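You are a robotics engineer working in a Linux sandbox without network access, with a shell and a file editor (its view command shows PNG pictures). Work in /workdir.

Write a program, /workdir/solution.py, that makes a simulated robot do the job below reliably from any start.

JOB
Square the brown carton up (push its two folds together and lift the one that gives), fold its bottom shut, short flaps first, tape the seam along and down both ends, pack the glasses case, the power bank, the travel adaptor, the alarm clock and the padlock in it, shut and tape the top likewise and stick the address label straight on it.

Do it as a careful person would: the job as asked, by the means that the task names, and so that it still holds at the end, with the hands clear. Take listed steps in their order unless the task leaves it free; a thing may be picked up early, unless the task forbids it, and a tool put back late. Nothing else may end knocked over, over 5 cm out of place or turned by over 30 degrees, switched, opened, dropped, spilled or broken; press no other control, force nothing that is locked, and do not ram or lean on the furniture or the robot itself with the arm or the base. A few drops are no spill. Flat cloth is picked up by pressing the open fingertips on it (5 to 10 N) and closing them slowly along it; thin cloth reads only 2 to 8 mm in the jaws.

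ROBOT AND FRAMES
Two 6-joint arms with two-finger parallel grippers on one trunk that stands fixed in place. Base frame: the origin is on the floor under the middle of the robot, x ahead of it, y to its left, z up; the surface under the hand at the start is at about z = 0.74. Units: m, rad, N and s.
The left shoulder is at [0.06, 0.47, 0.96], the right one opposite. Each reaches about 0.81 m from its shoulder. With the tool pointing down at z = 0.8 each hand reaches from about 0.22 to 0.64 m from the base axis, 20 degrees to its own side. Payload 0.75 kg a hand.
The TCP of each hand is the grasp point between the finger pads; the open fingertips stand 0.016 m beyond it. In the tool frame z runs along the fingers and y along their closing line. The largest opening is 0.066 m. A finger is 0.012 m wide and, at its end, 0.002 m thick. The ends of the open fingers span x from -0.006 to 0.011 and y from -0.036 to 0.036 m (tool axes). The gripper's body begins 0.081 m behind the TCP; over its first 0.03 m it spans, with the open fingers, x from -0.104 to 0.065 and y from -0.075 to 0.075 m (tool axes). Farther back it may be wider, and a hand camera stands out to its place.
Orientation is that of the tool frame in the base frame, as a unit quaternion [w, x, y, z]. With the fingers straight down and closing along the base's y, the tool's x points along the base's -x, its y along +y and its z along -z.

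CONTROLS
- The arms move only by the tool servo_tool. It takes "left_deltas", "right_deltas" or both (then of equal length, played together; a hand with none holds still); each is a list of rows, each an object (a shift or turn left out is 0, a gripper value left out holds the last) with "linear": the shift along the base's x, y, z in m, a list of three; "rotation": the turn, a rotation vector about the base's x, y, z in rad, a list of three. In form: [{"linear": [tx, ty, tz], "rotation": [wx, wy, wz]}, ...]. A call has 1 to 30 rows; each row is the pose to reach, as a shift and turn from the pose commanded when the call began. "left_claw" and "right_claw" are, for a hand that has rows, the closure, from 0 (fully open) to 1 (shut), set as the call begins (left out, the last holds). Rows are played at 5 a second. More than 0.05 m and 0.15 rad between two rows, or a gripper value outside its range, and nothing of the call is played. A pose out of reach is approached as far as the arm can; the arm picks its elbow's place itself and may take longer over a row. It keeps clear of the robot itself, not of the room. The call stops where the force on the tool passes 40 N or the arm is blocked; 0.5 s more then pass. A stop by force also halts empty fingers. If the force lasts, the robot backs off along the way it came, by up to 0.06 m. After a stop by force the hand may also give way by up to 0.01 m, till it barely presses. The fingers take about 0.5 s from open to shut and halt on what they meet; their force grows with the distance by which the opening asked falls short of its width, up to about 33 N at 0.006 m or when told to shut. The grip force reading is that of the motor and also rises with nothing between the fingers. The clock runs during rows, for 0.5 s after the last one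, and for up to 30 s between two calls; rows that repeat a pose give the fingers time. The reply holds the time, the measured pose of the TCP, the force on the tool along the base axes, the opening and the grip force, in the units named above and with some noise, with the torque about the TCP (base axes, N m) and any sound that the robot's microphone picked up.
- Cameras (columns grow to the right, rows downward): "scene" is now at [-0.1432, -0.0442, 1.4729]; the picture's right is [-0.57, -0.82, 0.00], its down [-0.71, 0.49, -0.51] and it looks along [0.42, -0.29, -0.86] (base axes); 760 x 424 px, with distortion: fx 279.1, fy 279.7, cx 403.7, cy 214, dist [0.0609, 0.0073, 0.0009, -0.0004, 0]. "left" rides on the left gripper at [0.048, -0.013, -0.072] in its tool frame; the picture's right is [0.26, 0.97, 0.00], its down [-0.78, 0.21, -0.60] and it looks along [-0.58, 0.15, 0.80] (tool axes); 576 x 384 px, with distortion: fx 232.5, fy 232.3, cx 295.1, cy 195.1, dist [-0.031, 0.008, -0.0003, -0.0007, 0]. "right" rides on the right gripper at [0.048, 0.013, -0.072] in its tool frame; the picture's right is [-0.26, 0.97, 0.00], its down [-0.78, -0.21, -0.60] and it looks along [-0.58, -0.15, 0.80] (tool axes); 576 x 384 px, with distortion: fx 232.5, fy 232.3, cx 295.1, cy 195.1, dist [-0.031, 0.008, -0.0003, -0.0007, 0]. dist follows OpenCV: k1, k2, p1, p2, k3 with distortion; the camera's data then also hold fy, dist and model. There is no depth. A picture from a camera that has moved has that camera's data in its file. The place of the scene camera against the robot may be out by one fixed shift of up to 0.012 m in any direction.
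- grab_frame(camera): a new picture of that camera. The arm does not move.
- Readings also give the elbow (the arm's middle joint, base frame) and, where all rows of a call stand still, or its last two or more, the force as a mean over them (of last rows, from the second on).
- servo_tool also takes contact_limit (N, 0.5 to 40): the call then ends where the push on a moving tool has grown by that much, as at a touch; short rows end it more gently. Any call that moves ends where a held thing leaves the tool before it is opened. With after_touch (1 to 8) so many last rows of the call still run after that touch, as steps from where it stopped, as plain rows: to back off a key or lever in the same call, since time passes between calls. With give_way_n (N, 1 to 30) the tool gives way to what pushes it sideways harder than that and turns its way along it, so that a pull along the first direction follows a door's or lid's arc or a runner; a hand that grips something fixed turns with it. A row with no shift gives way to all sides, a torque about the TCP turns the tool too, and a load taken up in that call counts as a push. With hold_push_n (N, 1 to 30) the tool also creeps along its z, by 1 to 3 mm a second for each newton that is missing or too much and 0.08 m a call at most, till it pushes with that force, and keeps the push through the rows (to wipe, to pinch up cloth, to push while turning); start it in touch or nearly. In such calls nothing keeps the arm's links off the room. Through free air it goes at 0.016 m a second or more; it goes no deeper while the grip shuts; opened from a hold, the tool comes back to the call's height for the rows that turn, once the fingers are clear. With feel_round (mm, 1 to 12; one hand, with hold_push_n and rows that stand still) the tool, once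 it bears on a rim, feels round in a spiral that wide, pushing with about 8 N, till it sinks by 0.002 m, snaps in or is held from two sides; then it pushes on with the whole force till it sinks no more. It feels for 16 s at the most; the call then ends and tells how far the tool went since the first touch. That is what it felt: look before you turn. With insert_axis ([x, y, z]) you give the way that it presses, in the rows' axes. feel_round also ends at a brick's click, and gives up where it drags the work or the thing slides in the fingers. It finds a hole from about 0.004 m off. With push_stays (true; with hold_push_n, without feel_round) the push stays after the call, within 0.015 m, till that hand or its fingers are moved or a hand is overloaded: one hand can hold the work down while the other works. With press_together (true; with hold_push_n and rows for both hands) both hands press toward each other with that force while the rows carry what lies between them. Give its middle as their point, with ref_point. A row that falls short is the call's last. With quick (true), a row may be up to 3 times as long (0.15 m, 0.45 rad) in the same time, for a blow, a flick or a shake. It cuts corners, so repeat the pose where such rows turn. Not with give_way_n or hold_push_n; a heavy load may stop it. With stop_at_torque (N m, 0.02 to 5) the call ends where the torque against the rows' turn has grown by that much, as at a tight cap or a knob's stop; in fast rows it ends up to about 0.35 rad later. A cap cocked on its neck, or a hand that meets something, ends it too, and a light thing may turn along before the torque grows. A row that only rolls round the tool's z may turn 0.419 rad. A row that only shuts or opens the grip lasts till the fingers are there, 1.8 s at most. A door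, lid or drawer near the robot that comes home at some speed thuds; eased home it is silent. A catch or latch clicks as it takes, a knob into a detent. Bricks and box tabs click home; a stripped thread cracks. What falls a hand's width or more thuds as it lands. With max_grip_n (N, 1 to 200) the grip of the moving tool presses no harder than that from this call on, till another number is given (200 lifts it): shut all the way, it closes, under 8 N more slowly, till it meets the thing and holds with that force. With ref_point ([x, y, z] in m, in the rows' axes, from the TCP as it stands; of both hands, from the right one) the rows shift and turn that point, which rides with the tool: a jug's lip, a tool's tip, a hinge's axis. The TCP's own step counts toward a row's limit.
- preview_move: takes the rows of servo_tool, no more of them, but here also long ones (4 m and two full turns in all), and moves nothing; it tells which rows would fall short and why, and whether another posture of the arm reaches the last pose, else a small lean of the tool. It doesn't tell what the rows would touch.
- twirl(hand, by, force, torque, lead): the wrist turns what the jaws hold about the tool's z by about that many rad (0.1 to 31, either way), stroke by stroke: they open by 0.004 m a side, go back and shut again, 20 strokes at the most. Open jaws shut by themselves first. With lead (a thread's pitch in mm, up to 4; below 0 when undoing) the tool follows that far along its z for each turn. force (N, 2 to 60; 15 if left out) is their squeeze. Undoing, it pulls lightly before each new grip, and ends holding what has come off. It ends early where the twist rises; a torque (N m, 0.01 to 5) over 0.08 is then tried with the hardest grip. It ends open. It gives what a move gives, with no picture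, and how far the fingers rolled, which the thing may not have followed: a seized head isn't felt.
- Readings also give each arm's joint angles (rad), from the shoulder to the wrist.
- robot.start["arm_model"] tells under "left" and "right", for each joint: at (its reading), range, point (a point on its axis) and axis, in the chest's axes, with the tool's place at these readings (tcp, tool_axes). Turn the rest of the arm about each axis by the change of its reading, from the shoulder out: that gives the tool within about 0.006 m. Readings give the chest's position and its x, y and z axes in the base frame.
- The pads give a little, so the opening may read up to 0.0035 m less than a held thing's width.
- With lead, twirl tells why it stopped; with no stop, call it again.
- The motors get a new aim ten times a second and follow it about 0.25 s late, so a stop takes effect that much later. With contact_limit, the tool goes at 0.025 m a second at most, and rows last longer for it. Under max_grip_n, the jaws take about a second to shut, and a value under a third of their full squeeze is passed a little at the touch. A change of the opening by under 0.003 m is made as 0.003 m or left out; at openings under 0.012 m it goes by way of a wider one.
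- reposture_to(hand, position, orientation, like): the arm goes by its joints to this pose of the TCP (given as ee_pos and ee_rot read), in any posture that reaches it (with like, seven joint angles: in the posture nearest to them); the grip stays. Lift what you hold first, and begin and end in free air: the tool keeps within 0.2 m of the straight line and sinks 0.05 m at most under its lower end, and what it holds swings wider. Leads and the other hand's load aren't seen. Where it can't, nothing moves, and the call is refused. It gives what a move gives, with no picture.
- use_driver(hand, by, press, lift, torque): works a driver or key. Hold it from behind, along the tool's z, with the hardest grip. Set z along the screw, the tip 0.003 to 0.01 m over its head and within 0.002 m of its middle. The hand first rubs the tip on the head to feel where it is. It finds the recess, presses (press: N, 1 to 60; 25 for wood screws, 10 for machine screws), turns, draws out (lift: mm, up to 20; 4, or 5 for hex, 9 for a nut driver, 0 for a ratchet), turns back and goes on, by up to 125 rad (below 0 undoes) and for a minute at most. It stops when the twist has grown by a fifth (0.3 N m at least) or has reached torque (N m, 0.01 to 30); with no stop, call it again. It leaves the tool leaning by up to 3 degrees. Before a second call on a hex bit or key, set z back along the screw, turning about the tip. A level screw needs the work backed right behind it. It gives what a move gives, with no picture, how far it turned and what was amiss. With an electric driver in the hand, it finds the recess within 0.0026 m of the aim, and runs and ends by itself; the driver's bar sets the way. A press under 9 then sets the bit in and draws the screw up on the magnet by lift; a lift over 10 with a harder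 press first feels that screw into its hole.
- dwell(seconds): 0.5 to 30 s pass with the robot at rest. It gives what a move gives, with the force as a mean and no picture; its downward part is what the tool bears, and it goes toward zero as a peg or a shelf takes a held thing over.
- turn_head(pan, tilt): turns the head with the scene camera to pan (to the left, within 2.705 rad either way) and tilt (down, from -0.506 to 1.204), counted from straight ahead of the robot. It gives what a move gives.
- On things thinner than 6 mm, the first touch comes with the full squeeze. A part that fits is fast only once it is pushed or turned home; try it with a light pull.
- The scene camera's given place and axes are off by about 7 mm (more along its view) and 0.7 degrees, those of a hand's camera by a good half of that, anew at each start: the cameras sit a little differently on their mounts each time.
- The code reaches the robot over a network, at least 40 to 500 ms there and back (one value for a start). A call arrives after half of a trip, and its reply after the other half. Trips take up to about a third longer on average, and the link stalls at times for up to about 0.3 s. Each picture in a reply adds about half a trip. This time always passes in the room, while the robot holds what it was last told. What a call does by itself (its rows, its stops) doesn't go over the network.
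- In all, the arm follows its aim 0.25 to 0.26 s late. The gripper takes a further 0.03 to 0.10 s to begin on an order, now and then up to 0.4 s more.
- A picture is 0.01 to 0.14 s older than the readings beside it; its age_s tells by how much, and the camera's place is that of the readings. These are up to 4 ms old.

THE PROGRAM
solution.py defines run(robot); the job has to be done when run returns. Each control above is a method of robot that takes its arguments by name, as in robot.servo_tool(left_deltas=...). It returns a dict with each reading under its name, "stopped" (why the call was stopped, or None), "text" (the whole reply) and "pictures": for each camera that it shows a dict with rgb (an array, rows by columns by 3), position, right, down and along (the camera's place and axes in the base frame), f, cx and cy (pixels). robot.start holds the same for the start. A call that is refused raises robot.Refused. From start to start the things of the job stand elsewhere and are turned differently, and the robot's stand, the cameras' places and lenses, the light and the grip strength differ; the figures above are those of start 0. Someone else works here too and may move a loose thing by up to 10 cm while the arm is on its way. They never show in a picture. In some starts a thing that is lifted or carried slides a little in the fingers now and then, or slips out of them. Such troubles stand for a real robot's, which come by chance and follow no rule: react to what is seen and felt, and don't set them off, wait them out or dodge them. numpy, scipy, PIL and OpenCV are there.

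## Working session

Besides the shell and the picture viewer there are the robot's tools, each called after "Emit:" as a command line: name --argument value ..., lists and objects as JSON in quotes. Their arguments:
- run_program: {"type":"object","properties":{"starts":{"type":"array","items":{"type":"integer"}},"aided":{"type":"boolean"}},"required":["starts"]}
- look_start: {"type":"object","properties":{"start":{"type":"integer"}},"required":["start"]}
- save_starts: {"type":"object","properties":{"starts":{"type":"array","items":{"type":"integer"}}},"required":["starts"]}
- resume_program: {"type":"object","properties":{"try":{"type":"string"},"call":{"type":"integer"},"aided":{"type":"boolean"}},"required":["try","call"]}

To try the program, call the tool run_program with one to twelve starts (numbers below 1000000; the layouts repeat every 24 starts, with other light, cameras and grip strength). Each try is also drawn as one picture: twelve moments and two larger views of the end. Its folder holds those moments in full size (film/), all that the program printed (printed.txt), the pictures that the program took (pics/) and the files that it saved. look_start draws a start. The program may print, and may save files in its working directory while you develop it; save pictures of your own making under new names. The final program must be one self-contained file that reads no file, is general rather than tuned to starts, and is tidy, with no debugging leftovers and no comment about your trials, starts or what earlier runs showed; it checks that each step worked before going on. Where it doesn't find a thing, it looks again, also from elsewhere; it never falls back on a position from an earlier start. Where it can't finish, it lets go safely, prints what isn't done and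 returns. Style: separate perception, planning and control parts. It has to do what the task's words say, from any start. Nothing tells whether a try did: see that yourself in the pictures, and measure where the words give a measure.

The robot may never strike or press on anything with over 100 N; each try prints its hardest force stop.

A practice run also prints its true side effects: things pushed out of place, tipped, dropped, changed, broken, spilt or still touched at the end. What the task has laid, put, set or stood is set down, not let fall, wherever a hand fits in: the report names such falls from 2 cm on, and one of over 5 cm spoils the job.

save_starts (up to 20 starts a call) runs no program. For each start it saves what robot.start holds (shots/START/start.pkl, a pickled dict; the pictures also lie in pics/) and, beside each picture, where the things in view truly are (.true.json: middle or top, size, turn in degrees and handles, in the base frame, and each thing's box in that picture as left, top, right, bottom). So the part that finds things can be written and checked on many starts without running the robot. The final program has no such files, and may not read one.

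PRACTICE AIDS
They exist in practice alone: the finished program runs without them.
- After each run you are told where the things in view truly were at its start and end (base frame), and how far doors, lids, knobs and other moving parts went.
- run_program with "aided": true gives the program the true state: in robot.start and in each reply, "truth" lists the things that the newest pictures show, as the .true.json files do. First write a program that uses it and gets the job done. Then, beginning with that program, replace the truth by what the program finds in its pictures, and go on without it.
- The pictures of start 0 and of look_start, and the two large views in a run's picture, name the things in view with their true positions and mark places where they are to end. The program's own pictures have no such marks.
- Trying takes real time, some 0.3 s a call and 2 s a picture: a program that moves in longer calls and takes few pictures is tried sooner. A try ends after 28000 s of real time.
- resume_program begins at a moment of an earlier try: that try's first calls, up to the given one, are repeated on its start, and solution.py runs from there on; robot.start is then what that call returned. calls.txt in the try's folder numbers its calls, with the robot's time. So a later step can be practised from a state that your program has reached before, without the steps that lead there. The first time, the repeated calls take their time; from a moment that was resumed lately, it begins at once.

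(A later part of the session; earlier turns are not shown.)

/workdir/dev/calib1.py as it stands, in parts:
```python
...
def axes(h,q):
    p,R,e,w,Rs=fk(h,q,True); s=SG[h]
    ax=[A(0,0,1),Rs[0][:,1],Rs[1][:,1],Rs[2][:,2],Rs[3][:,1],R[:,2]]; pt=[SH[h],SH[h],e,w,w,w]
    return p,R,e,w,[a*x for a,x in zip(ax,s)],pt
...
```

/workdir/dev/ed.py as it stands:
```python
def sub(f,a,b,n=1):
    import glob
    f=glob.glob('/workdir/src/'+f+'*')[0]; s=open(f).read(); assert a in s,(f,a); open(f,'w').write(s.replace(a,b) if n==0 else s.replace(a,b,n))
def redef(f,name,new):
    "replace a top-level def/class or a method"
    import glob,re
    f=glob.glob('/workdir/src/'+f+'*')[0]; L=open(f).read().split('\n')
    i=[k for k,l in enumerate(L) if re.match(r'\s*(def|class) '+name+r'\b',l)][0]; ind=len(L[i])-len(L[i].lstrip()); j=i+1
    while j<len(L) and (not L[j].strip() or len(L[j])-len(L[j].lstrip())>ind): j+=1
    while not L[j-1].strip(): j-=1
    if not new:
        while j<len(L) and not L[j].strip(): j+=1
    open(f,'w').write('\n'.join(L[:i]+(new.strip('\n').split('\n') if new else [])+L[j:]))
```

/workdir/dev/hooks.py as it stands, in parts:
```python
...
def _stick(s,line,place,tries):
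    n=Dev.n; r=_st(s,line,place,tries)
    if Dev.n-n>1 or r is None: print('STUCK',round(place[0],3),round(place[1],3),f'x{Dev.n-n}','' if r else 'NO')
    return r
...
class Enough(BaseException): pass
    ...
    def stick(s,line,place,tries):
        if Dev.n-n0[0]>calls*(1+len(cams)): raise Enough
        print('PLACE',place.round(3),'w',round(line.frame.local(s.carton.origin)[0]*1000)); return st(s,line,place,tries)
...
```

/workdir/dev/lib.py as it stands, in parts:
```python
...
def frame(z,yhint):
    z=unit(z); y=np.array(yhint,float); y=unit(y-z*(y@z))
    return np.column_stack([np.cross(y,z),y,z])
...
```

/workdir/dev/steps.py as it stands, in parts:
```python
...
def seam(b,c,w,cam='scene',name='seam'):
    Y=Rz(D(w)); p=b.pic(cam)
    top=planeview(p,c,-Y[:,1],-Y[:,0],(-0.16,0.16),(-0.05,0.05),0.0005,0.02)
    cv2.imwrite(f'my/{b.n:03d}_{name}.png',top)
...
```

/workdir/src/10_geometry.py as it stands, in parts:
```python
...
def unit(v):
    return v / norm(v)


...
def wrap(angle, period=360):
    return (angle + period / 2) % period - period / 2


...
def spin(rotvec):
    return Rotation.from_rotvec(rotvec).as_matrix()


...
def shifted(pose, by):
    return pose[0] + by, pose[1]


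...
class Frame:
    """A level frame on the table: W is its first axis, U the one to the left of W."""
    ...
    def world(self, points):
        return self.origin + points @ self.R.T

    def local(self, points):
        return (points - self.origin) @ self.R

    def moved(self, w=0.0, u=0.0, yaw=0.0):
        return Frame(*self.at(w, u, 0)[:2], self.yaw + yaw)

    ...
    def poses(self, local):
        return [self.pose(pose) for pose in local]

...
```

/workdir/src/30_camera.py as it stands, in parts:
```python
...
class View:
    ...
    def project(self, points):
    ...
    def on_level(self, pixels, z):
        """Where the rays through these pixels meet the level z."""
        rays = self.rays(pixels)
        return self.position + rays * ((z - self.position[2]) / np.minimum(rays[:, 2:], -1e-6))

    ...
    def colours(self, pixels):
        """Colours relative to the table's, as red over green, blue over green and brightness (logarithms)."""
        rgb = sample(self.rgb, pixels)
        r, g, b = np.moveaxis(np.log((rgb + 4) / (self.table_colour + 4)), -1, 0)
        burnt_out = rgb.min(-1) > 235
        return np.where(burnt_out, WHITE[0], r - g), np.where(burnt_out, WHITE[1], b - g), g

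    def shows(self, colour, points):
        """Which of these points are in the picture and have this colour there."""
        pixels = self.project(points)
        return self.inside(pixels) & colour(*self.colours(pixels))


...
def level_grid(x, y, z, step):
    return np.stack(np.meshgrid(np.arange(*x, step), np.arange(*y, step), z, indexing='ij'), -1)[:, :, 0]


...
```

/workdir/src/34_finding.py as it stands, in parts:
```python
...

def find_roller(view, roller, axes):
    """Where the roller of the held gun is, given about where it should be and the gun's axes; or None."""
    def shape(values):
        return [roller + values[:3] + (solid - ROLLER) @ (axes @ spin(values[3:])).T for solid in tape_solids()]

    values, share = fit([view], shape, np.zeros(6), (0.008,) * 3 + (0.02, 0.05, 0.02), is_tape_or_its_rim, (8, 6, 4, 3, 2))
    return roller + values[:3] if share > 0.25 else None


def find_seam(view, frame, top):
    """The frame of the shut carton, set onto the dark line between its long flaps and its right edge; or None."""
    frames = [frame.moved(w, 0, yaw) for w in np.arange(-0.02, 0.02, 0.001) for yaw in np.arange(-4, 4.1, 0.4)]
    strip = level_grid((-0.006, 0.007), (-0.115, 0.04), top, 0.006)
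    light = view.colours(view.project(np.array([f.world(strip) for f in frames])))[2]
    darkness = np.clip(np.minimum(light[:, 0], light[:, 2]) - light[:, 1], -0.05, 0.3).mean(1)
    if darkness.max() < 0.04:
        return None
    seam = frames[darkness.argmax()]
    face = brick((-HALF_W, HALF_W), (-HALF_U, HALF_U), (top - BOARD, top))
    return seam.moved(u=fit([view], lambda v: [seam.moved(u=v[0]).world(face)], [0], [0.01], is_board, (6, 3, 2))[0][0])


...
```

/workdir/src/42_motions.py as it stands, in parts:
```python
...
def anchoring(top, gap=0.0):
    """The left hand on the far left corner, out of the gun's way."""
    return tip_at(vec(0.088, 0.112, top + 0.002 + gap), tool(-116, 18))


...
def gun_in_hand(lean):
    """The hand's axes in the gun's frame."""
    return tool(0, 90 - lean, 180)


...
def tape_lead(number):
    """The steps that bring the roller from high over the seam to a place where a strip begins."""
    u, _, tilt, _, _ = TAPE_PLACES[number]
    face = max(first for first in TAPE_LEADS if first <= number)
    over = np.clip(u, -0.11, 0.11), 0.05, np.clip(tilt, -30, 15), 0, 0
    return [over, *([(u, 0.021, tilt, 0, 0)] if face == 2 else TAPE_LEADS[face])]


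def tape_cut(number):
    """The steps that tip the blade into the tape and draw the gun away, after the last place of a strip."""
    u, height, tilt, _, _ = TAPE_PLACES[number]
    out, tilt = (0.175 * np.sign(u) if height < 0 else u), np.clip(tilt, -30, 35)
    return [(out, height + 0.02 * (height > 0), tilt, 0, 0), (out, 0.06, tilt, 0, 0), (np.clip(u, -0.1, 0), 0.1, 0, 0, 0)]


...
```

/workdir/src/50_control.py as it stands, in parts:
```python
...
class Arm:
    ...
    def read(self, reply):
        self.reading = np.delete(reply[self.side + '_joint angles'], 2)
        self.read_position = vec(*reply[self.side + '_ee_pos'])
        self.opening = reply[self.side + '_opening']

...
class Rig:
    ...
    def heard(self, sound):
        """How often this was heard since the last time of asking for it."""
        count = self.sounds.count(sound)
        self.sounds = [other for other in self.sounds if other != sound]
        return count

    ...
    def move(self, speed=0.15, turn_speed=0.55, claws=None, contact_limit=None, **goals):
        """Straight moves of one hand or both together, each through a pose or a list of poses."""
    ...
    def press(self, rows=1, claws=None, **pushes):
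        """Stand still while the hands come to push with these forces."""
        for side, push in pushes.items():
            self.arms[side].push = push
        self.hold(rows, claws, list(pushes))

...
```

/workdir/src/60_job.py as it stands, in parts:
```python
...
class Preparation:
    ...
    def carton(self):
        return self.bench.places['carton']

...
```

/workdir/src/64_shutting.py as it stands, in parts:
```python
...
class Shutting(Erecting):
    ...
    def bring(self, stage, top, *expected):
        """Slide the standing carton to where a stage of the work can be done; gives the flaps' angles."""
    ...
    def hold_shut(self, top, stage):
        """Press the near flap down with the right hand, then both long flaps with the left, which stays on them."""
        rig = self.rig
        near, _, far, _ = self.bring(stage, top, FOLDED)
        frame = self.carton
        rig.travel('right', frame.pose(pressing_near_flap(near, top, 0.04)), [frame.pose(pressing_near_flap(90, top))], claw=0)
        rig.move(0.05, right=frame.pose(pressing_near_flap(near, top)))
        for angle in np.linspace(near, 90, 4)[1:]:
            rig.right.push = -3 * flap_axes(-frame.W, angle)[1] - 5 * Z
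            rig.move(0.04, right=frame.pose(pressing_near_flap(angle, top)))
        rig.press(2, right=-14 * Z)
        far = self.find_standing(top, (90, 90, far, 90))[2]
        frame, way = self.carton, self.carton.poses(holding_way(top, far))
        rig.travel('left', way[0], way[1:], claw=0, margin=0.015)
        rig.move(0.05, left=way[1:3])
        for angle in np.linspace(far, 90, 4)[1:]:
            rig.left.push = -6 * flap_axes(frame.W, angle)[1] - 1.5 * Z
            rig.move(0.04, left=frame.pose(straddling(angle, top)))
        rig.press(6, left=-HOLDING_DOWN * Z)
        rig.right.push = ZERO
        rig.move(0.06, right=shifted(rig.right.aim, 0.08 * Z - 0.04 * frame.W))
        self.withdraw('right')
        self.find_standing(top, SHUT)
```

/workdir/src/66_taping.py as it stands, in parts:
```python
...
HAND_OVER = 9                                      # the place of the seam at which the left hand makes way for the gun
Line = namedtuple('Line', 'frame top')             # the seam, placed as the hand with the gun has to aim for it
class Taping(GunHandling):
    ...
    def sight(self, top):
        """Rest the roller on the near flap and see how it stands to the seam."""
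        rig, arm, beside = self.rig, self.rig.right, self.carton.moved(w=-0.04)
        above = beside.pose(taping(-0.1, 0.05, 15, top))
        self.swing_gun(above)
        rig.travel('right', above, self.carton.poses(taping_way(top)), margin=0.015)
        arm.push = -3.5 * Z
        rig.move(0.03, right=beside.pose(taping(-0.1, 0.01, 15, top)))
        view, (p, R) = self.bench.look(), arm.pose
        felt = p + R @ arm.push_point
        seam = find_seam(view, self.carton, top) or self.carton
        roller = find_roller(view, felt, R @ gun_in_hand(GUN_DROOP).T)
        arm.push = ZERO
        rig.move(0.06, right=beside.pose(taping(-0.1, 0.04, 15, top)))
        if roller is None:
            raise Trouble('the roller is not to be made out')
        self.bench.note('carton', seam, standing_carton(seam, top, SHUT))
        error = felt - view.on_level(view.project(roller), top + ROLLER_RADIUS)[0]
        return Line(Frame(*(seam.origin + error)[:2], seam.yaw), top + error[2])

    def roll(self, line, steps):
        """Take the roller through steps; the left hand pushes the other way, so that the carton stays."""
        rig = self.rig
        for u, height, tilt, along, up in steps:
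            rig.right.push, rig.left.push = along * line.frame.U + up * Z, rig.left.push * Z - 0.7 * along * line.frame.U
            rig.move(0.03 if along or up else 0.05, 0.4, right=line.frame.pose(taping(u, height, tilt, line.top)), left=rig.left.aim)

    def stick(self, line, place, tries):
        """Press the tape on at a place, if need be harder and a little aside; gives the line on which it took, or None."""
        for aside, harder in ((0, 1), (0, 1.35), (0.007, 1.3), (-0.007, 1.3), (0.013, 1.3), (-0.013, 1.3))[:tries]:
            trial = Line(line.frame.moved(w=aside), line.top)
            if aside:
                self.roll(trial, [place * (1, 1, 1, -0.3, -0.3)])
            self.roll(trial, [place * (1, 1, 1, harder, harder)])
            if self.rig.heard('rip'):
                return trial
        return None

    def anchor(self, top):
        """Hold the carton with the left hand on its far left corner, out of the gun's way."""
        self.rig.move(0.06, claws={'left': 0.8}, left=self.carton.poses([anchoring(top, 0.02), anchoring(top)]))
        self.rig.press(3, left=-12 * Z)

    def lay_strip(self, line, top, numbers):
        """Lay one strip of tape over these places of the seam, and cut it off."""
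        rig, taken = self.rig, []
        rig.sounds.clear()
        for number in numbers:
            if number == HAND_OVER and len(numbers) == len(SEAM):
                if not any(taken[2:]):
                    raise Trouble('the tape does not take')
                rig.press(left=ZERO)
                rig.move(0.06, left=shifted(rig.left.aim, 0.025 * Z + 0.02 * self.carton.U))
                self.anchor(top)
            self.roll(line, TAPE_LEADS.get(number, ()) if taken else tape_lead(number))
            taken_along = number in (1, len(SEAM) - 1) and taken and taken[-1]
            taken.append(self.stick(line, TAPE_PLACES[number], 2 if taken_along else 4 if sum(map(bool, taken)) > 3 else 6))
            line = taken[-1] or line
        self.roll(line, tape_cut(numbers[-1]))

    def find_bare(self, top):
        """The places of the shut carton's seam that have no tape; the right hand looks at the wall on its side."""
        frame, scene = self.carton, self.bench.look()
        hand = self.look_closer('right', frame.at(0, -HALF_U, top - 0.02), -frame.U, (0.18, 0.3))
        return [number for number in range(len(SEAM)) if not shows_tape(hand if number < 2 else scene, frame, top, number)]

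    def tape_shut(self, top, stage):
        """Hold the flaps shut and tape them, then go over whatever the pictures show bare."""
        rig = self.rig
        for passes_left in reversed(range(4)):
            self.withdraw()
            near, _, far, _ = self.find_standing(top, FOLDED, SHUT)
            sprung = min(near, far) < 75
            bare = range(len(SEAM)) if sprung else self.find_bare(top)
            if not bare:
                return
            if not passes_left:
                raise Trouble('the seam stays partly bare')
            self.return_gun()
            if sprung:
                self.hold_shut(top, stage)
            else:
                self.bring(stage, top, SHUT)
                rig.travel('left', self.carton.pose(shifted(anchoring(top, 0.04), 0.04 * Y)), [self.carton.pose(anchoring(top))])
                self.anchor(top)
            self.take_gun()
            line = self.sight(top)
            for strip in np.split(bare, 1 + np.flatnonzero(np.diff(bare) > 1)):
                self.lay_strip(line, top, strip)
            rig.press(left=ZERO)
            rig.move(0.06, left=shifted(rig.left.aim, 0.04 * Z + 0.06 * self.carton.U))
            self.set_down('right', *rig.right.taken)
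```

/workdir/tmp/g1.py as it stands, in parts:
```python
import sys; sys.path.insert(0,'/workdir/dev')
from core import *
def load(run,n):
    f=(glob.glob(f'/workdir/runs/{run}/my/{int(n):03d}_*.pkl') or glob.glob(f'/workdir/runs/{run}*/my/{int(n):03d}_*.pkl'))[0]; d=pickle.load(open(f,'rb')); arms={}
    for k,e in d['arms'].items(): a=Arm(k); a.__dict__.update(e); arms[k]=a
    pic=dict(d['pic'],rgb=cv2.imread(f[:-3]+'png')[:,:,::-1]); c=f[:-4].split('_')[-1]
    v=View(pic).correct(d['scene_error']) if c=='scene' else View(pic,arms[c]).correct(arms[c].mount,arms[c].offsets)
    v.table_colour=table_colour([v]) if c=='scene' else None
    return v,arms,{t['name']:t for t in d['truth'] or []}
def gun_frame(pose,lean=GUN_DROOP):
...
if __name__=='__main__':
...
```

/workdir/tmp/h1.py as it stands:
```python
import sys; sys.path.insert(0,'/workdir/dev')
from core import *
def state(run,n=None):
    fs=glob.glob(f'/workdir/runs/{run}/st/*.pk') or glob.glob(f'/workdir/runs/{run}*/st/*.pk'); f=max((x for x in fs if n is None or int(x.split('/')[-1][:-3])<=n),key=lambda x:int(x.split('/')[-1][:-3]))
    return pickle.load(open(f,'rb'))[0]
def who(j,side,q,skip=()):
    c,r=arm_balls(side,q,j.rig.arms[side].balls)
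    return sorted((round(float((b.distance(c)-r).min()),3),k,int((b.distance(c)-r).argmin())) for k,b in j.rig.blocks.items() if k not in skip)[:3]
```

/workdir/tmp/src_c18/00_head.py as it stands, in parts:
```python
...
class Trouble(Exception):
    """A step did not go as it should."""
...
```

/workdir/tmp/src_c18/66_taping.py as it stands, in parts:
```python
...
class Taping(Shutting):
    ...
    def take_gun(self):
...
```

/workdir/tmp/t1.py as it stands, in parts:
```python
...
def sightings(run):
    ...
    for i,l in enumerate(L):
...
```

```bash
cd /workdir && cat > tmp/e.py <<'E'
import sys; sys.path.insert(0,'/workdir/dev')
from ed import *
redef('34','find_roller','''def find_roller(view, roller, axes, top):
    """Where the held gun's roller rests on this top, by its black end, given about where it is and the gun's axes; or None."""
    places = level_grid(*(roller[:2, None] + (-0.03, 0.03)), top + ROLLER_RADIUS, 0.001).reshape(-1, 3)

    def light(*rings):
        points = np.array([(radius * cos(angle), radius * sin(angle), 0.0255) for radius, angles in rings for angle in angles])
        return view.colours(view.project(places[:, None] + points @ axes.T))[2].mean(1)

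    contrast = light((0.016, range(-150, 60, 15))) - light((0.004, range(0, 360, 90)), (0.009, range(0, 360, 30)))
    return places[contrast.argmax()] if contrast.max() > 0.4 else None
''')
redef('34','find_seam','''def find_seam(view, frame, top):
    """The frame of the shut carton, set onto the dark line between its long flaps if that shows."""
    frames = [frame.moved(w, 0, yaw) for w in np.arange(-0.02, 0.02, 0.001) for yaw in np.arange(-4, 4.1, 0.4)]
    strip = level_grid((-0.006, 0.007), (-0.115, 0.04), top, 0.006)
    light = view.colours(view.project(np.array([f.world(strip) for f in frames])))[2]
    darkness = np.clip(np.minimum(light[:, 0], light[:, 2]) - light[:, 1], -0.05, 0.3).mean(1)
    return frames[darkness.argmax()] if darkness.max() > 0.04 else frame
''')
sub('66','''        seam = find_seam(view, self.carton, top) or self.carton
        roller = find_roller(view, felt, R @ gun_in_hand(GUN_DROOP).T)
''','''        seam, roller = find_seam(view, self.carton, top), find_roller(view, felt, R @ gun_in_hand(GUN_DROOP).T, top)
''')
sub('66','''        error = felt - view.on_level(view.project(roller), top + ROLLER_RADIUS)[0]
''','''        error = felt - roller
''')
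E
python3 tmp/e.py; grep -n "tape_solids\|find_seam\|find_roller" src/*.py | cut -c1-140; cd tmp; cat > t2.py <<'E'
from t1 import *
import pickle
E1=[]
for run,n,top in pickle.load(open('t2.pk','rb')):
    if run<'126': continue
    v,arms,T=load(run,n); arm=arms['right']; p,R=arm.pose; felt=p+R@arm.push_point; G=R@gun_in_hand(GUN_DROOP).T
    t=T['red tape gun']; b=T['brown carton inside']; c=vec(*t['centre']); a=unit(c-vec(*t['handles'][0])); Gt=spin(np.cross(unit(G@vec(0.0939,0.0179,0)),a))@G; rt=c+Gt@ROLLER
    F=Frame(*b['top'][:2],wrap(b['yaw']+90,180)); true=F.local(rt)
    j=state(run,n); v.table_colour=j.bench.tints['scene']; seam=find_seam(v,j.carton,top)
    new=find_roller(v,felt,G,top); e1=((seam.local(new)-true)[:2]*1000); E1.append(e1)
    print(run[9:],e1.round(),end='; ')
E=np.array(E1); print(len(E),np.nanmean(E,0).round(1),np.nanstd(E,0).round(1),np.nanmax(abs(E-np.nanmean(E,0)),0).round(1))
for d in sorted(glob.glob('/workdir/runs/1[23]*')):
    run=os.path.basename(d)
    if run<'126': continue
    for n,top in sightings(run):
        if top==LOW_TOP:
            v,arms,T=load(run,n); arm=arms['right']; p,R=arm.pose; felt=p+R@arm.push_point; G=R@gun_in_hand(GUN_DROOP).T
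            j=state(run,n); v.table_colour=j.bench.tints['scene']; print(run[9:],((find_roller(v,felt,G,top)-felt)@j.carton.R*1000).round(),end='; ')
E
python3 t2.py
```

```text
src/25_things.py:90:def tape_solids():
src/34_finding.py:129:    whole = body + resting_gun(rest, tape_solids()[1:])
src/34_finding.py:155:def find_roller(view, roller, axes, top):
src/34_finding.py:167:def find_seam(view, frame, top):
src/66_taping.py:20:        seam, roller = find_seam(view, self.carton, top), find_roller(view, felt, R @ gun_in_hand(GUN_DROOP).T, top)
10 [ 0. -0.]; 10 [-2.  0.]; 10 [-2.  2.]; 10 [-2.  0.]; 11 [-0.  2.]; 11 [-2. -1.]; 13 [ 1. -1.]; 15 [-3. -2.]; 17 [-0. -3.]; 9 [ 1. -0.]; 19 [-1. -2.]; 20 [ 2. -1.]; 49 [-0. -2.]; 56 [0. 1.]; 62 [1. 4.]; 66 [-1.  1.]; 2002 [-1.  1.]; 2003 [ 0. -2.]; 2007 [-0. -4.]; 2013 [-1.  3.]; 2014 [ 2. -1.]; 2019 [-1. -1.]; 2020 [-1. -1.]; 2021 [ 0. -1.]; 2021 [ 1. -3.]; 2021 [ 0. -1.]; 2021 [-1. -3.]; 2022 [1. 3.]; 2021 [ 1. -1.]; 29 [-0.3 -0.5] [1.2 1.9] [2.3 4. ]
10 [-11.   0.   2.]; 10 [-9.  1. -1.]; 13 [11.  8. -4.]; 15 [-21.  -5.   1.]; 15 [-21.  -2.   0.]; 17 [-15.  -4.   3.]; 9 [-7.  2.  1.]; 19 [-13.  -1.   2.]; 20 [-2.  6. -1.]; 49 [-17.   1.   2.]; 56 [ 2.  3. -1.]; 62 [-14.   4.   1.]; 66 [10.  3.  2.]; 2002 [-11.  -1.   4.]; 2003 [-13.  -0.   1.]; 2007 [-17.  -2.   2.]; 2007 [-23.  -2.   1.]; 2007 [-2.  2. -4.]; 2013 [-12.   3.  -1.]; 2014 [-16.   0.   4.]; 2019 [-16.   1.   1.]; 2020 [-1.  6.  1.]; 2022 [-18.   2.   1.]; 
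```

```bash
cd /workdir && sed -n '/    def bring/,/^$/p;/    def find_standing/,/^$/p' src/6*.py; grep -n "^FOLDED\|^SHUT\|FOLDED, \|HOLDING_DOWN =" src/*.py | cut -c1-170; sed -n '/    def attempt/,/    def look_round/p' src/60_job.py
```

```text
    def find_standing(self, top, *expected):
        """Look at the standing carton, whose flaps are expected at one of these sets of angles; gives the angles."""
        return self.bench.fit_carton(lambda frame, shear, *flaps: standing_carton(frame, top, flaps, shear),
                                     [(*self.carton.numbers, 90, *flaps) for flaps in expected],
                                     (0.02, 0.02, 6, 3, 8, 8, 8, 8))[1:]

    def bring(self, stage, top, *expected):
        """Slide the standing carton to where a stage of the work can be done; gives the flaps' angles."""
        site, aim = self.plan[stage][1], None
        for leniency in (0, 0.1, 0.2, 0.3, 0.6, 1.0):
            self.withdraw()
            flaps = self.find_standing(top, *expected)
            if self.suits(stage, 0.5, leniency):
                return flaps
            lag = np.clip(aim.numbers - self.carton.numbers, (-0.012, -0.012, -4), (0.012, 0.012, 4)) if aim else 0
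            aim, hold = plan_shift(top, self.carton, Frame(*(site.numbers + lag)), self.bench.table, self.bench.fixed_blocks())
            self.shift(aim, hold)
        raise Trouble('the carton does not slide into place')

src/64_shutting.py:4:OPEN, FOLDED, SHUT = (0, 0, 0, 0), (40, 82, 40, 82), (90, 90, 90, 90)
src/64_shutting.py:5:HOLDING_DOWN = 16                      # the push that keeps all four flaps shut
src/66_taping.py:80:            near, _, far, _ = self.find_standing(top, FOLDED, SHUT)
    def attempt(self, step, *arguments, tries=5):
        """Do a step; after trouble, let go and do it again. Every step begins by looking at how things stand."""
        for _ in range(tries):
            try:
                return step(*arguments)
            except Failure:
                raise
            except Exception as trouble:
                print(f'{step.__name__}: {trouble}')
                self.let_go()
        raise Failure(f'{step.__name__} does not succeed')

    def repeat(self, step, *arguments):
        """Attempt a step that moves an item, for as long as it finds one to move."""
        if all(self.attempt(step, *arguments, tries=7) for _ in range(5 * len(ITEMS))):
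            raise Failure('the items do not get to their places')

    def let_go(self):
        """Stop pushing, put back what the hands hold and take them clear."""
        for _ in range(4):
            succeeds(self.rig.press, left=ZERO, right=ZERO)
            free = [side for side in SIDES if succeeds(self.free_hand, side)]
            if [side for side in free if succeeds(self.park, side)] == list(SIDES):
                return
        raise Failure('the hands do not get clear')

    def park(self, side):
        self.withdraw(side)
        self.rig.reposture(side, AWAY)

    def free_hand(self, side):
        arm = self.rig.arms[side]
        if arm.opening < 0.008:
            arm.empty()
        if arm.taken:
            self.set_down(side, *arm.taken)
        else:
            self.rig.grip(side, closure_for(arm.opening + 0.013), max_grip_n=200)
            succeeds(self.rig.back_off, side)

    def give_up(self):
        """Lower what could not be put back until it rests on something, and let go of it there."""
        for side, arm in self.rig.arms.items():
            if arm.taken:
                succeeds(self.rig.move, 0.03, contact_limit=12, **{side: shifted(arm.aim, (arm.taken[2][-1][0] - arm.aim[0]) * Z)})
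                arm.empty()
        with suppress(Failure):
            self.let_go()

    def withdraw(self, *sides):
        """Take the hands out of the scene camera's view."""
        for side in sides or SIDES:
            self.rig.travel(side, AWAY, claw=0)

    def look_round(self):
```

```bash
cd /workdir && cat > tmp/e.py <<'E'
import sys; sys.path.insert(0,'/workdir/dev')
from ed import *
s=open('/workdir/src/66_taping.py').read()
a=s.index('    def stick(self'); b=s.index('    def find_bare')
s=s[:a]+'''    def stick(self, line, place, tries):
        """Press the tape on at a place, if need be harder and a little aside; tells whether it was heard to unwind."""
        for aside, harder in ((0, 1), (0, 1.35), (0.007, 1.3), (-0.007, 1.3), (0.013, 1.3), (-0.013, 1.3))[:tries]:
            trial = Line(line.frame.moved(w=aside), line.top)
            if aside:
                self.roll(trial, [place * (1, 1, 1, -0.3, -0.3)])
            self.roll(trial, [place * (1, 1, 1, harder, harder)])
            if self.rig.heard('rip'):
                return True
        return False

    def make_way(self, top):
        """Shift the left hand to the carton's far left corner, out of the gun's way."""
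        rig = self.rig
        rig.press(left=ZERO)
        rig.move(0.06, left=shifted(rig.left.aim, 0.025 * Z + 0.02 * self.carton.U))
        rig.move(0.06, claws={'left': 0.8}, left=self.carton.poses([anchoring(top, 0.02), anchoring(top)]))
        rig.press(3, left=-12 * Z)

    def lay_strip(self, line, top, numbers):
        """Lay one strip of tape over these places of the seam, and cut it off."""
        taken = []
        self.rig.sounds.clear()
        for number in numbers:
            if len(taken) == number == HAND_OVER and not any(taken[2:]):
                raise Trouble('the tape does not take')
            if number == max(HAND_OVER, numbers[0]):
                self.make_way(top)
            self.roll(line, TAPE_LEADS.get(number, ()) if taken else tape_lead(number))
            taken_along = number in (1, len(SEAM) - 1) and taken and taken[-1]
            taken.append(self.stick(line, TAPE_PLACES[number], 4 if taken_along or sum(taken) > 3 else 6))
        self.roll(line, tape_cut(numbers[-1]))

'''+s[b:]
s=s.replace('''            sprung = min(near, far) < 75
            bare = range(len(SEAM)) if sprung else self.find_bare(top)
''','''            bare = range(len(SEAM)) if min(near, far) < 75 else self.find_bare(top)
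''')
a=s.index('            if sprung:'); b=s.index('            self.take_gun()')
s=s[:a]+'            self.hold_shut(top, stage)\n'+s[b:]
open('/workdir/src/66_taping.py','w').write(s)
sub('64','near, _, far, _ = self.bring(stage, top, FOLDED)','near, _, far, _ = self.bring(stage, top, FOLDED, SHUT)')
E
python3 tmp/e.py; sed -i "s/if Dev.n-n>1 or r is None: print('STUCK'/if Dev.n-n>1 or not r: print('STUCK'/" dev/hooks.py; sed -n '/def suits/,/^$/p' src/6*.py; grep -n "STEP\|WHERE" runs/135_start2021/log.txt | sed -n 8,10p
```

```text
    def suits(self, stage, enough=0.5, leniency=0.0):
        """Whether the carton lies well enough for a stage of the work."""
        stage, site = self.plan[stage]
        here, best = stage.rate(np.array([self.carton.numbers, site.numbers]), self.bench.table, self.bench.fixed_blocks(), -9)
        return here > min(enough, best - 0.3) - leniency

252:STEP 7 tape the bottom 248 t=618 cpu=77
816:WHERE 592 Trouble attempt:27 tape_shut:87
1092:WHERE 803 Trouble attempt:27 tape_shut:87
```

```bash
cd /workdir && ls runs/135_start2021/st | sort -n | awk -F. '$1>408 && $1<420' | tr '\n' ' '; dev/build dev 'state=(135,413,"start2021"),first=7,last=7'
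```

```text
409.pk 410.pk 412.pk 413.pk 417.pk 419.pk 
```

Emit:
resume_program --try "135_start2021" --call 413 --aided true

```text
start 2021: the program ran to its end; ended at 1116 s after 92 calls; force stops 0; side effects: none; picture: runs/137_start2021/film.png
truly, at the start (base frame, m): glasses case middle [0.386, 0.136, 0.757], turned 74.0 degrees; brown carton inside top [0.357, -0.357, 0.841], turned -85.0 degrees; power bank middle [0.431, -0.06, 0.751], turned -94.0 degrees; travel adaptor middle [0.26, -0.168, 0.759], turned -68.0 degrees; alarm clock middle [0.339, -0.153, 0.752], turned -101.0 degrees; padlock middle [0.572, -0.167, 0.749], turned -108.0 degrees; address label middle [0.559, -0.018, 0.815], turned -75.0 degrees; folded teal t-shirt middle [0.419, 0.655, 0.771], turned -89.0 degrees; folded teal t-shirt middle [0.411, 0.646, 0.75], turned -91.0 degrees; brown carton front bottom flap middle [0.302, -0.362, 0.742], turned to 0.0 degrees (shut 90.0, open 0.0); brown carton left bottom flap middle [0.303, -0.334, 0.749], turned to 0.0 degrees (shut 90.0, open 0.0); brown carton back bottom flap middle [0.32, -0.556, 0.752], turned to 0.0 degrees (shut 90.0, open 0.0); brown carton left wall middle [0.396, -0.326, 0.749], turned to 2.0 degrees (shut 90.0, open 0.0); brown carton back wall middle [0.417, -0.547, 0.752], turned to 178.0 degrees (shut 90.0, open 0.0); brown carton left top flap middle [0.489, -0.317, 0.749], turned to 0.0 degrees (shut 90.0, open 0.0); brown carton front top flap middle [0.496, -0.344, 0.742], turned to 0.0 degrees (shut 90.0, open 0.0)
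truly, at the end (base frame, m): brown carton middle [0.333, -0.313, 0.886], turned -59.0 degrees; glasses case middle [0.404, 0.14, 0.757], turned 90.0 degrees; brown carton inside top [0.418, -0.262, 0.929], turned -59.0 degrees; power bank middle [0.314, -0.961, 0.751], turned -91.0 degrees; travel adaptor middle [0.257, -0.76, 0.759], turned -90.0 degrees; alarm clock middle [0.509, 0.099, 0.752], turned -118.0 degrees; padlock middle [0.281, 0.069, 0.749], turned -1.0 degrees; address label middle [0.559, -0.018, 0.815], turned -75.0 degrees; folded teal t-shirt middle [0.419, 0.655, 0.771], turned -89.0 degrees; folded teal t-shirt middle [0.411, 0.646, 0.75], turned -91.0 degrees; brown carton front bottom flap middle [0.375, -0.287, 0.934], turned to 90.2 degrees (shut 90.0, open 0.0)
truly, parts that move: brown carton front bottom flap turns from 90 (shut) to 0 (open) degrees: 0 at the start, 0 to 90.3 on the way, 90.2 at the end; brown carton left bottom flap turns from 90 (shut) to 0 (open) degrees: 0 at the start, 0 to 90 on the way, 90 at the end; brown carton back bottom flap turns from 90 (shut) to 0 (open) degrees: 0 at the start, 0 to 90.3 on the way, 90.2 at the end; brown carton left wall turns from 90 (shut) to 0 (open) degrees: 2 at the start, 2 to 90.1 on the way, 90 at the end; brown carton back wall turns from 90 (shut) to 0 (open) degrees: 178 at the start, 89.9 to 178 on the way, 90 at the end; brown carton left top flap turns from 90 (shut) to 0 (open) degrees: 0 at the start, 0 to 0 on the way, 0 at the end; brown carton front top flap turns from 90 (shut) to 0 (open) degrees: 0 at the start, -1.6 to 3.3 on the way, 0.7 at the end; brown carton right bottom flap turns from 90 (shut) to 0 (open) degrees: 87.4 at the start, 87.2 to 90 on the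 way, 90 at the end
```

```bash
cd /workdir && grep "STUCK\|BARE\|SIGHT\|>>\|WHERE\|STEP\|DONE" runs/137_start2021/log.txt | tr '\n' ';' | cut -c1-900; echo; sed -n '/def make_room/,$p' src/60_job.py; sed -n '/def home_in/,/def carry/p' src/60_job.py
```

```text
STEP 7 tape the bottom 413 t=0 cpu=0;BARE [1, 6, 7, 8, 9, 10, 11, 12, 13, 14, 15];SIGHT (0.4165, -0.2616, 30.7) [15.  2.] -4;   >> 463 heard: rip;   >> 466 heard: snap;   >> 469 heard: rip;   >> 470 heard: rip;   >> 471 heard: rip;   >> 476 heard: rip;   >> 477 heard: rip;   >> 478 heard: rip;   >> 479 heard: rip;   >> 480 heard: rip;   >> 484 heard: rip;   >> 485 heard: rip;   >> 488 heard: snap;BARE [];DONE 505 t=1116 cpu=5;

    def make_room(self):
        """Move the items that lie where the carton or the arms will pass."""
        swept = [stage.swept(site) for stage, site in self.plan.values()]
        swept += [np.c_[frame.world(FLAT_PRINT), np.full(len(FLAT_PRINT), 0.01)]
                  for frames, _ in self.flat_slide() for frame in frames]
        self.repeat(self.clear_next, np.concatenate(swept + [gun_stage().swept(self.bench.places['gun'])]))

    def clear_next(self, swept):
        """Move the easiest of the items that lie in the way, or that the carton would cut off; whether there was one."""
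        self.relocate(*ITEMS)
        places, fixed = self.bench.places, self.bench.fixed_blocks()
        later = fixed + [open_carton_block(self.plan['pack'][1])]
        to_push = [name for name in ITEMS if ease_of_taking(name, places[name], fixed, []) < 0.1]
        swept = np.vstack([swept] + [np.r_[places[name].at(0, 0, TABLE_Z), 0.12] for name in to_push])
        in_the_way = [name for name in ITEMS if not out_of_the_way(name, places[name].numbers[None], swept)[0]
                      or ease_of_taking(name, places[name], later, []) < 0.2]
        if in_the_way and not any(self.put_aside(name, swept) for name in self.easiest_first(in_the_way)):
            raise Trouble('there is no way to move the ' + ', '.join(in_the_way))
        return bool(in_the_way)

    def put_aside(self, name, swept):
        """Carry an item out of the way, if possible to where it can be packed from; whether there was a way."""
        by_left = rate_holds('left', name, plain_holds(name), SPOTS, self.bench.table, self.bench.blocks(name)) > 0.7
        wanted = np.maximum(3.0 * by_left, 4.0 * self.for_packing(name, SPOTS, self.plan['pack'][1]))
        wanted *= self.bench.in_view(open_carton_block(self.plan['pack'][1]))
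        return self.carry(name, wanted * out_of_the_way(name, SPOTS, swept + (0, 0, 0, 0.01)))

    def easiest_first(self, names):
        """Among items that are as easy to take, those on the left come first, since the others are handed across."""
        places, fixed = self.bench.places, self.bench.blocks(*ITEMS)
        return sorted(names, key=lambda name: -places[name].y - ease_of_taking(name, places[name], fixed, self.bench.loose_blocks(name)))


    def home_in(self, side, name, hold):
        """Bring a hand over an item, guided by its camera; gives the item's frame."""
        rig, bench, frame = self.rig, self.bench, self.bench.places[name]
        symmetry = 360 / len(holds(name, True))
        rig.travel(side, frame.pose(grasping(*hold[:3], 0, 0.07)), [frame.pose(grasping(*hold))], claw=0)
        for look in range(4):
            seen = bench.find(name, bench.look(side), frame)
            if seen is None:
                raise Trouble(f'the {name} is not under the hand')
            seen = Frame(seen.x, seen.y, frame.yaw + wrap(seen.yaw - frame.yaw, symmetry))
            bench.note(name, seen)
            (distance, angle), frame = frame.gap(seen), seen
            if distance > 0.03 or angle > 35:
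                raise Trouble(f'the {name} is not where it was')
            if look and distance < 0.005 and angle < 6:
                break
            rig.move(**{side: frame.pose(grasping(*hold[:3], 0, 0.055))}, claws={side: closure_for(ITEMS[name].width + 0.018)})
        return frame

    def take(self, side, name, hold):
        """Grasp an item and lift it a little."""
        rig, arm = self.rig, self.rig.arms[side]
        self.misses[name] += 1
        frame = self.home_in(side, name, hold)
        grasp = frame.pose(grasping(*hold))
        rig.move(0.05, **{side: frame.pose(grasping(*hold, 0.04))})
        grasp = shifted(grasp, np.clip(arm.aim[0] - arm.pose[0], -0.005, 0.005) * (1, 1, 0))
        rig.move(0.05, **{side: grasp})
        if arm.pose[0][2] > grasp[0][2] + 0.014:
            raise Trouble(f'the fingers do not get down beside the {name}')
        rig.grip(side, 1, 5, max_grip_n=200)
        if not ITEMS[name].width - 0.018 < arm.opening < MAX_OPENING - 0.003:
            raise Trouble(f'the fingers missed the {name}')
        self.misses[name] = 0
        block = item_block(name, frame)
        points = frame.world(np.outer(block.centre[0] + vec(-1, 0, 1) * (block.half[0] - 0.02), X) + (TABLE_Z + 0.025) * Z)
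        arm.held = np.c_[(points - grasp[0]) @ grasp[1], np.full(3, 0.025)]
        arm.taken = name, frame, from_above(grasp)
        self.bench.note(name, None)
        rig.move(0.08, **{side: shifted(grasp, 0.055 * Z)})

    def release(self, side):
        arm = self.rig.arms[side]
        if arm.opening < 0.008:
            raise Trouble(f'the {arm.taken[0]} slipped out')
        self.rig.grip(side, closure_for(arm.opening + 0.016))
        arm.empty()

    def set_down(self, side, name, frame, way):
        """Put what a hand holds on the table."""
        self.rig.travel(side, way[0], way[1:], margin=0.01)
        self.rig.move(0.06, **{side: way[1:]})
        self.release(side)
        self.bench.note(name, frame)
        self.rig.move(0.1, **{side: shifted(way[-1], 0.06 * unit(Z - way[-1][1][:, 2]))})

    def carry(self, name, wanted, by_stages=True):
```

```bash
cd /workdir && cat src/46_moving_items.py; sed -n '/PUSH 97/,/PUSH 118/p' runs/135_start2023/log.txt | cut -c1-140
```

```text
# ======================================================================== planning: moving items about

SPOTS = np.array(list(product(np.arange(0.24, 0.63, 0.02), np.arange(-0.98, 0.46, 0.02), range(0, 360, 30))))
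Carry = namedtuple('Carry', 'merit side hold spot')


def holds(name, for_packing=False):
    """The ways to hold an item, as (yaw, pitch, lean, offset from its middle), the plainest first."""
    oblong = ITEMS[name].length > 1.5 * ITEMS[name].width
    yaws = (0, 180) if oblong or name == 'padlock' else (0, 90, 180, 270)
    if for_packing:
        return [(yaw, 90, 0, 0) for yaw in yaws if name != 'padlock' or yaw == 180]
    offsets = (0, 0.3 * ITEMS[name].length, -0.3 * ITEMS[name].length) if oblong else (0,)
    leans = (0, -12, 12, -22, 22) if ITEMS[name].height > 0.03 else (0, -12, 12)
    return sorted(product(yaws, (90, 75, 60, 45, 105, 120), leans, offsets), key=awkwardness)


def plain_holds(name):
    return [hold for hold in holds(name) if hold[1] in (90, 60) and not any(hold[2:])]


def awkwardness(hold):
    return abs(hold[1] - 90) / 200 + (hold[2] / 25) ** 2 + abs(hold[3]) * 10


def holding_stage(side, name, hold):
    block = item_block(name, BASE)
    body = slab(*np.c_[block.centre - block.half, block.centre + block.half][:2], TABLE_Z + 0.01, 0.05)
    return Stage([(side, [grasping(*hold, 0.07), grasping(*hold)])], body, body[:, :2])


def rate_holds(side, name, options, spots, table, blocks):
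    """For each spot, the rating of the best of these holds."""
    return np.max([holding_stage(side, name, hold).rate(spots, table, blocks, 0) for hold in options], 0)


def rate_hold_here(side, name, hold, frame, fixed, loose):
    """How well an item can be taken where it lies; the fingers may brush the loose things beside it."""
    p, R = stacked(frame.poses([grasping(*hold, 0.07), grasping(*hold, 0.03), grasping(*hold)]))
    room, path = best_postures(side, p, R)
    brush = clearance(side, path, hand_balls(ITEMS[name].width + 0.01), loose + fixed).min()
    return min(room / 0.15, clearance(side, path, hand_balls(), fixed).min() / 0.005, 1) + min(brush, 0.003) / 0.015 - 0.2


def ease_of_taking(name, frame, fixed, loose):
    """How easily either hand can take an item where it lies; below 0 it hardly can."""
    return max(rate_hold_here(side, name, hold, frame, fixed, loose) - awkwardness(hold) for side in SIDES for hold in holds(name))


def out_of_the_way(name, spots, swept):
    """Which spots keep an item clear of the balls that the work sweeps through."""
    item = ITEMS[name]
    low = swept[swept[:, 2] - swept[:, 3] < TABLE_Z + item.height + 0.015]
    body = holding_stage('left', name, holds(name)[0]).body
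    points = np.c_[spots[:, :2], np.zeros(len(spots))][:, None] + body @ about(2, rad(spots[:, 2])).swapaxes(1, 2)
    touched = [KDTree(low[low[:, 3] == radius, :2]).query(points[..., :2], distance_upper_bound=radius + 0.015)[0] < np.inf
               for radius in np.unique(low[:, 3])]
    return ~np.any(touched, (0, 2))


def plan_carry(name, frame, worth, table, fixed, loose):
    """The best way to bring an item to one of SPOTS, whose worth is given for each hand; None if there is none."""
    best = Carry(0, None, None, None)
    for side, values in worth.items():
        spots, values = SPOTS[values > 0], values[values > 0]
        here = [(rate_hold_here(side, name, hold, frame, fixed, loose), hold) for hold in holds(name)]
        here = sorted((entry for entry in here if entry[0] > -0.3), key=lambda entry: awkwardness(entry[1]) - entry[0])
        for rating, hold in here[:10] if len(spots) else ():
            there = holding_stage(side, name, hold).rate(spots, table, fixed + loose, 0.3)
            way = norm(spots[:, :2] - frame.numbers[:2], axis=1) + np.abs(wrap(spots[:, 2] - frame.yaw)) / 1000
            merit = np.where(there > 0.3, values + rating + np.minimum(there, 1) - awkwardness(hold) - way, 0)
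            if merit.max() > best.merit:
                best = Carry(merit.max(), side, hold, Frame(*spots[merit.argmax()]))
    return best if best.side else None


def plan_move(name, frame, wanted, usable, table, fixed, loose, by_stages):
    """A carry to a usable spot that is wanted or, by stages, to one from which the other hand can go on; or None."""
    carry = plan_carry(name, frame, dict.fromkeys(SIDES, wanted * usable), table, fixed, loose)
    if carry or not by_stages:
        return carry
    worth = {side: 3.0 * usable * (rate_holds(other, name, plain_holds(name), SPOTS, table, fixed + loose) > 0.7)
             for side, other in (SIDES, SIDES[::-1])}
    return plan_carry(name, frame, worth, table, fixed, loose)


def plan_push(name, frame, table, fixed, loose, least):
    """A hand, and its way to push an item to where the ease of taking it is more than `least`; or None."""
    options, body = [], holding_stage('left', name, holds(name)[0]).body
    for way, distance in product((X, -X, Y, -Y), (0.04, 0.07, 0.11)):
        points = frame.world(body + np.linspace(0, distance, 6)[:, None, None] * way)
        gaps = np.min([block.distance(points).min(1) for block in fixed + loose], 0)
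        if gaps.min() < min(gaps[0], 0.008) - 0.004 or on_table(table, points).min() < 0.02:
            continue
        ease = ease_of_taking(name, frame.moved(*distance * way[:2]), fixed, loose)
        hands = product(SIDES, (90, 70, 58, 48, 38), (0, -25, 25), (0.018, 0.026, 0.035)) if ease > least else ()
        for side, pitch, swing, gap in hands:
            head = heading(frame.origin - SHOULDER[side]) + swing - frame.yaw
            start, end = (behind_item(name, way, head, pitch, g) for g in (gap, 0.005 - distance))
            poses = frame.poses([shifted(start, 0.04 * Z), start, end])
            room, path = best_postures(side, *stacked(filled_in(poses)))
            free = min(clearance(side, path, hand_balls(0), fixed + loose).min(),
                       clearance(side, path[:3], hand_balls(0), [item_block(name, frame)]).min())
            if room > -0.1 and free > 0.003:
                options.append((ease - distance + 4 * min(room, 0.05) + 30 * min(free, 0.012), side, poses))
    return max(options, key=lambda option: option[0])[1:] if options else None


def plan_pickup(frame, rest, blocks):
    """Where along its handle the fallen gun is taken, and the right hand's way there and up until the gun hangs."""
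    def hold_option(x, *hold):
        way = frame.poses(on_handle(rest, x, *hold, back) for back in (0.07, 0.035, 0))
        return min(1, *rate_motion('right', way, blocks + [gun_blocks(frame, rest)['gun']])) - awkwardness((*hold, 0)) / 2, x, way

    def with_lift(rating, x, way):
        (start, _), share = way[-1], np.linspace(0, 1, 11)[1:, None]
        ends = level_grid((0.26, 0.58), (-0.9, -0.05), TABLE_Z + hanging_length(x) + 0.04, 0.04).reshape(-1, 1, 1, 3)
        bends = 0.09 * np.array([ZERO, X, -X, Y, -Y])[:, None]
        p = (start + share * (ends - start) + 4 * share * (1 - share) * bends).reshape(-1, len(share), 3)
        _, R = stacked(between(way[-1], (start, tool(heading(way[-1][1][:, 1]) - 90, 90)), share[:, 0]))
        before = stacked(way)
        room, paths = best_postures('right', np.concatenate([np.tile(before[0], (len(p), 1, 1)), p], 1), np.r_[before[1], R])
        dragged = np.min([block.distance(p * (1, 1, 0) + GUN_Z * Z) for block in blocks], 0)
        merit = (np.minimum(np.minimum(room / 0.15, clearance('right', paths, hand_balls(), blocks).min(1) / 0.015), 1)
                 + np.minimum(dragged, 0.09)[:, 1:].mean(1) / 0.03 + np.minimum(dragged[:, -1] - 0.09, 0) / 0.03
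                 - norm(np.diff(p, axis=1), axis=-1).sum(1))
        return rating + merit.max(), x, way + list(zip(p[merit.argmax()], R))

    options = [hold_option(*hold) for hold in product((-0.125, -0.09), (0, 180), (90, 70, 50, 110, 130), (0, -14, 14, -28, 28))]
    options = sorted((option for option in options if option[0] > -1), key=lambda option: -option[0])[:8]
    if not options:
        raise Trouble('the tape gun lies out of reach')
    return max((with_lift(*option) for option in options), key=lambda option: option[0])[1:]


def plan_gun_spot(way, home, table, blocks):
    """A frame, near the gun's own, in which it can be laid down by this way and then be taken as usual."""
    stage = gun_stage() + Stage([('right', way)], np.zeros((0, 3)), ())
    spots = np.array([home.numbers, *product(np.arange(0.36, 0.68, 0.02), np.arange(-0.9, -0.35, 0.03), range(-60, 61, 15))])
    merit = np.minimum(stage.rate(spots, table, blocks, -9), 1) - norm((spots - home.numbers) * (1, 1, 0.002), axis=1)
    return Frame(*spots[merit.argmax()])


def plan_swing(now, goal, gap, table):
    """Two postures between which the upright right hand turns the gun to a goal's heading, low and far from the edge."""
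    _, R = stacked([forward('right', now), goal])
    across = R[..., 1] * (1, 1, 0) / norm(R[:, :2, 1], axis=1, keepdims=True)
    if across[0] @ across[1] > cos(50):
        return []
    points = level_grid((0.3, 0.61), (-0.88, -0.45), (TABLE_Z + 0.205), 0.025).reshape(-1, 1, 3)
    pairs = inverse('right', points, np.stack([np.cross(Z, across), across, [-Z, -Z]], -1))
    ends = np.where(pairs[..., 0, 4:5] > 0, pairs[..., 0, :], pairs[..., 1, :])
    free, middle = gap(np.linspace(ends[:, 0], ends[:, 1], 15)).min(0), (table[0] + 0.23, -0.66)
    merit = np.minimum(np.minimum(joint_room(ends) / 0.1, free / 0.02), 1) - norm(points[:, 0, :2] - middle, axis=1)
    return ends[merit.argmax()] if merit.max() > 0 else []


# ======================================================================== planning: where to look from

JOINT_WEIGHTS = vec(1, 2, 2, 1, 1, 0.4)


def viewing_postures(view, target, facing, distances, blocks, slant=57):
    """Postures in which the hand camera that took this view sees a point of a surface that faces this way."""
    p0, R0 = forward(view.side, view.reading)
    eye, ray = R0.T @ (view.told[0] - p0), R0.T @ view.told[1] @ unit(vec(0, -0.15, 1))
    limits = np.c_[(-180, 5, -180, distances[0]), (180, 100, 180, distances[1])]
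    head, pitch, roll, distance = np.random.default_rng(1).uniform(*limits.T, (6000, 4)).T
    R = about(2, rad(head)) @ about(1, rad(90 + pitch)) @ about(2, rad(roll))
    p = target - (R @ ray) * distance[:, None] - R @ eye
    keep = (p[:, 2] > 0.89) & (p[:, 2] < 1.1) & (p[:, 0] > 0.25) & (R @ ray @ facing < -cos(slant))
    keep &= in_sight(target, p + R @ eye, [block for block in blocks if block.distance(target) > 0.03])
    q = inverse(view.side, p[keep], R[keep]).reshape(-1, 6)
    q = q[(slack(q[:, None]) > 0.2) & (clearance(view.side, q, hand_balls(), blocks) > 0.04)]
    if not len(q):
        raise Trouble(f'the {view.side} camera gets no good view')
    return q[np.argsort(norm((q - view.reading) * JOINT_WEIGHTS, axis=1))]


def calibration_postures(view, target, blocks, count=7):
    """A tour of postures, as different as may be, from which a hand camera sees a point on the table."""
    q = viewing_postures(view, target, Z, (0.2, 0.42), blocks)
    chosen = [0]
    while len(chosen) < count:
        chosen.append(norm((q[:, None] - q[chosen]) * JOINT_WEIGHTS, axis=-1).min(1).argmax())
    tour = [view.reading]
    while chosen:
        tour.append(q[chosen.pop(np.abs(q[chosen] - tour[-1]).sum(1).argmin())])
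    return tour[1:]


PUSH 97 padlock (0.6505, -0.0990, 184.3) -0.1 None
MOVE padlock ('right', (180, 45, 0, 0), (0.4000, -0.9200, 180.0))
[98 t=283] l p=[0.175 0.615 1.088] e=[-1 -1 -1] re=[0 0 0] f=[0 0 0] op=0.066
[99 t=289] r p=[ 0.603 -0.1    0.806] e=[-1  3  3] re=[0 0 0] f=[-8 -6  5] op=0.066
[101 t=291] r p=[ 0.609 -0.097  0.796] e=[-2  3  3] re=[0 0 0] f=[-11 -10   3] op=0.0561
[103 t=293] r p=[ 0.622 -0.101  0.785] e=[1 0 3] re=[0 0 0] f=[-11 -10   5] op=0.0561
[104 t=295] r p=[ 0.649 -0.096  0.758] e=[0 1 4] re=[0 0 0] f=[-12 -10   6] op=0.0561
[105 t=297] r p=[ 0.65  -0.097  0.757] e=[1 1 4] re=[0 0 0] f=[2 2 2] op=0.0374
[106 t=299] r p=[ 0.648 -0.099  0.807] e=[-1 -1 -1] re=[0 0 0] f=[-6 -5  0] op=0.0
   >> 106 stopped in row 4 (right hand): the held thing left the tool; the commanded pose is now the measured one
clear_next: stopped in row 4 (right hand): the held thing left the tool; the commanded pose is now the measured one
WHERE 106 Stopped attempt:27 clear_next:245 <genexpr>:245 put_aside:254 carry:202 take:176 move:175 play:155
[107 t=300] l p=[0.175 0.615 1.088] e=[-1 -1 -1] re=[0 0 0] f=[0 1 0] op=0.066
[107 t=300] r p=[ 0.648 -0.099  0.807] e=[0 0 0] re=[0 0 0] f=[-6 -5  1] op=0.0
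[108 t=302] l p=[0.175 0.615 1.088] e=[-1 -1 -1] re=[0 0 0] f=[0 0 0] op=0.066
[109 t=304] l p=[0.168 0.606 1.166] e=[ 0  1 -1] re=[0 0 0] f=[-2 -2 -8] op=0.066
[110 t=305] r p=[ 0.648 -0.098  0.808] e=[0 1 0] re=[0 0 0] f=[-2 -1  0] op=0.013
[111 t=307] r p=[ 0.619 -0.101  0.87 ] e=[ 0  0 -6] re=[0 0 0] f=[15 12 -6] op=0.013
[112 t=309] l p=[0.175 0.616 1.091] e=[-1  0  2] re=[0 0 0] f=[2 3 6] op=0.066
[113 t=310] l p=[0.176 0.616 1.09 ] e=[0 0 1] re=[0 0 0] f=[1 3 5] op=0.066
[114 t=315] r p=[ 0.176 -0.618  1.084] e=[ 1 -2 -6] re=[0 0 0] f=[ 3 -3  4] op=0.066
[115 t=316] r p=[ 0.174 -0.615  1.086] e=[-1  1 -3] re=[0 0 0] f=[-1  1 -6] op=0.066
[116 t=317] l p=[0.175 0.616 1.089] e=[0 0 0] re=[0 0 0] f=[1 2 4] op=0.066
[117 t=318] r p=[ 0.174 -0.615  1.087] e=[-1  1 -3] re=[0 0 0] f=[-2  2 -6] op=0.066
PUSH 118 padlock (0.6626, -0.1024, 179.7) -1.1 None
```

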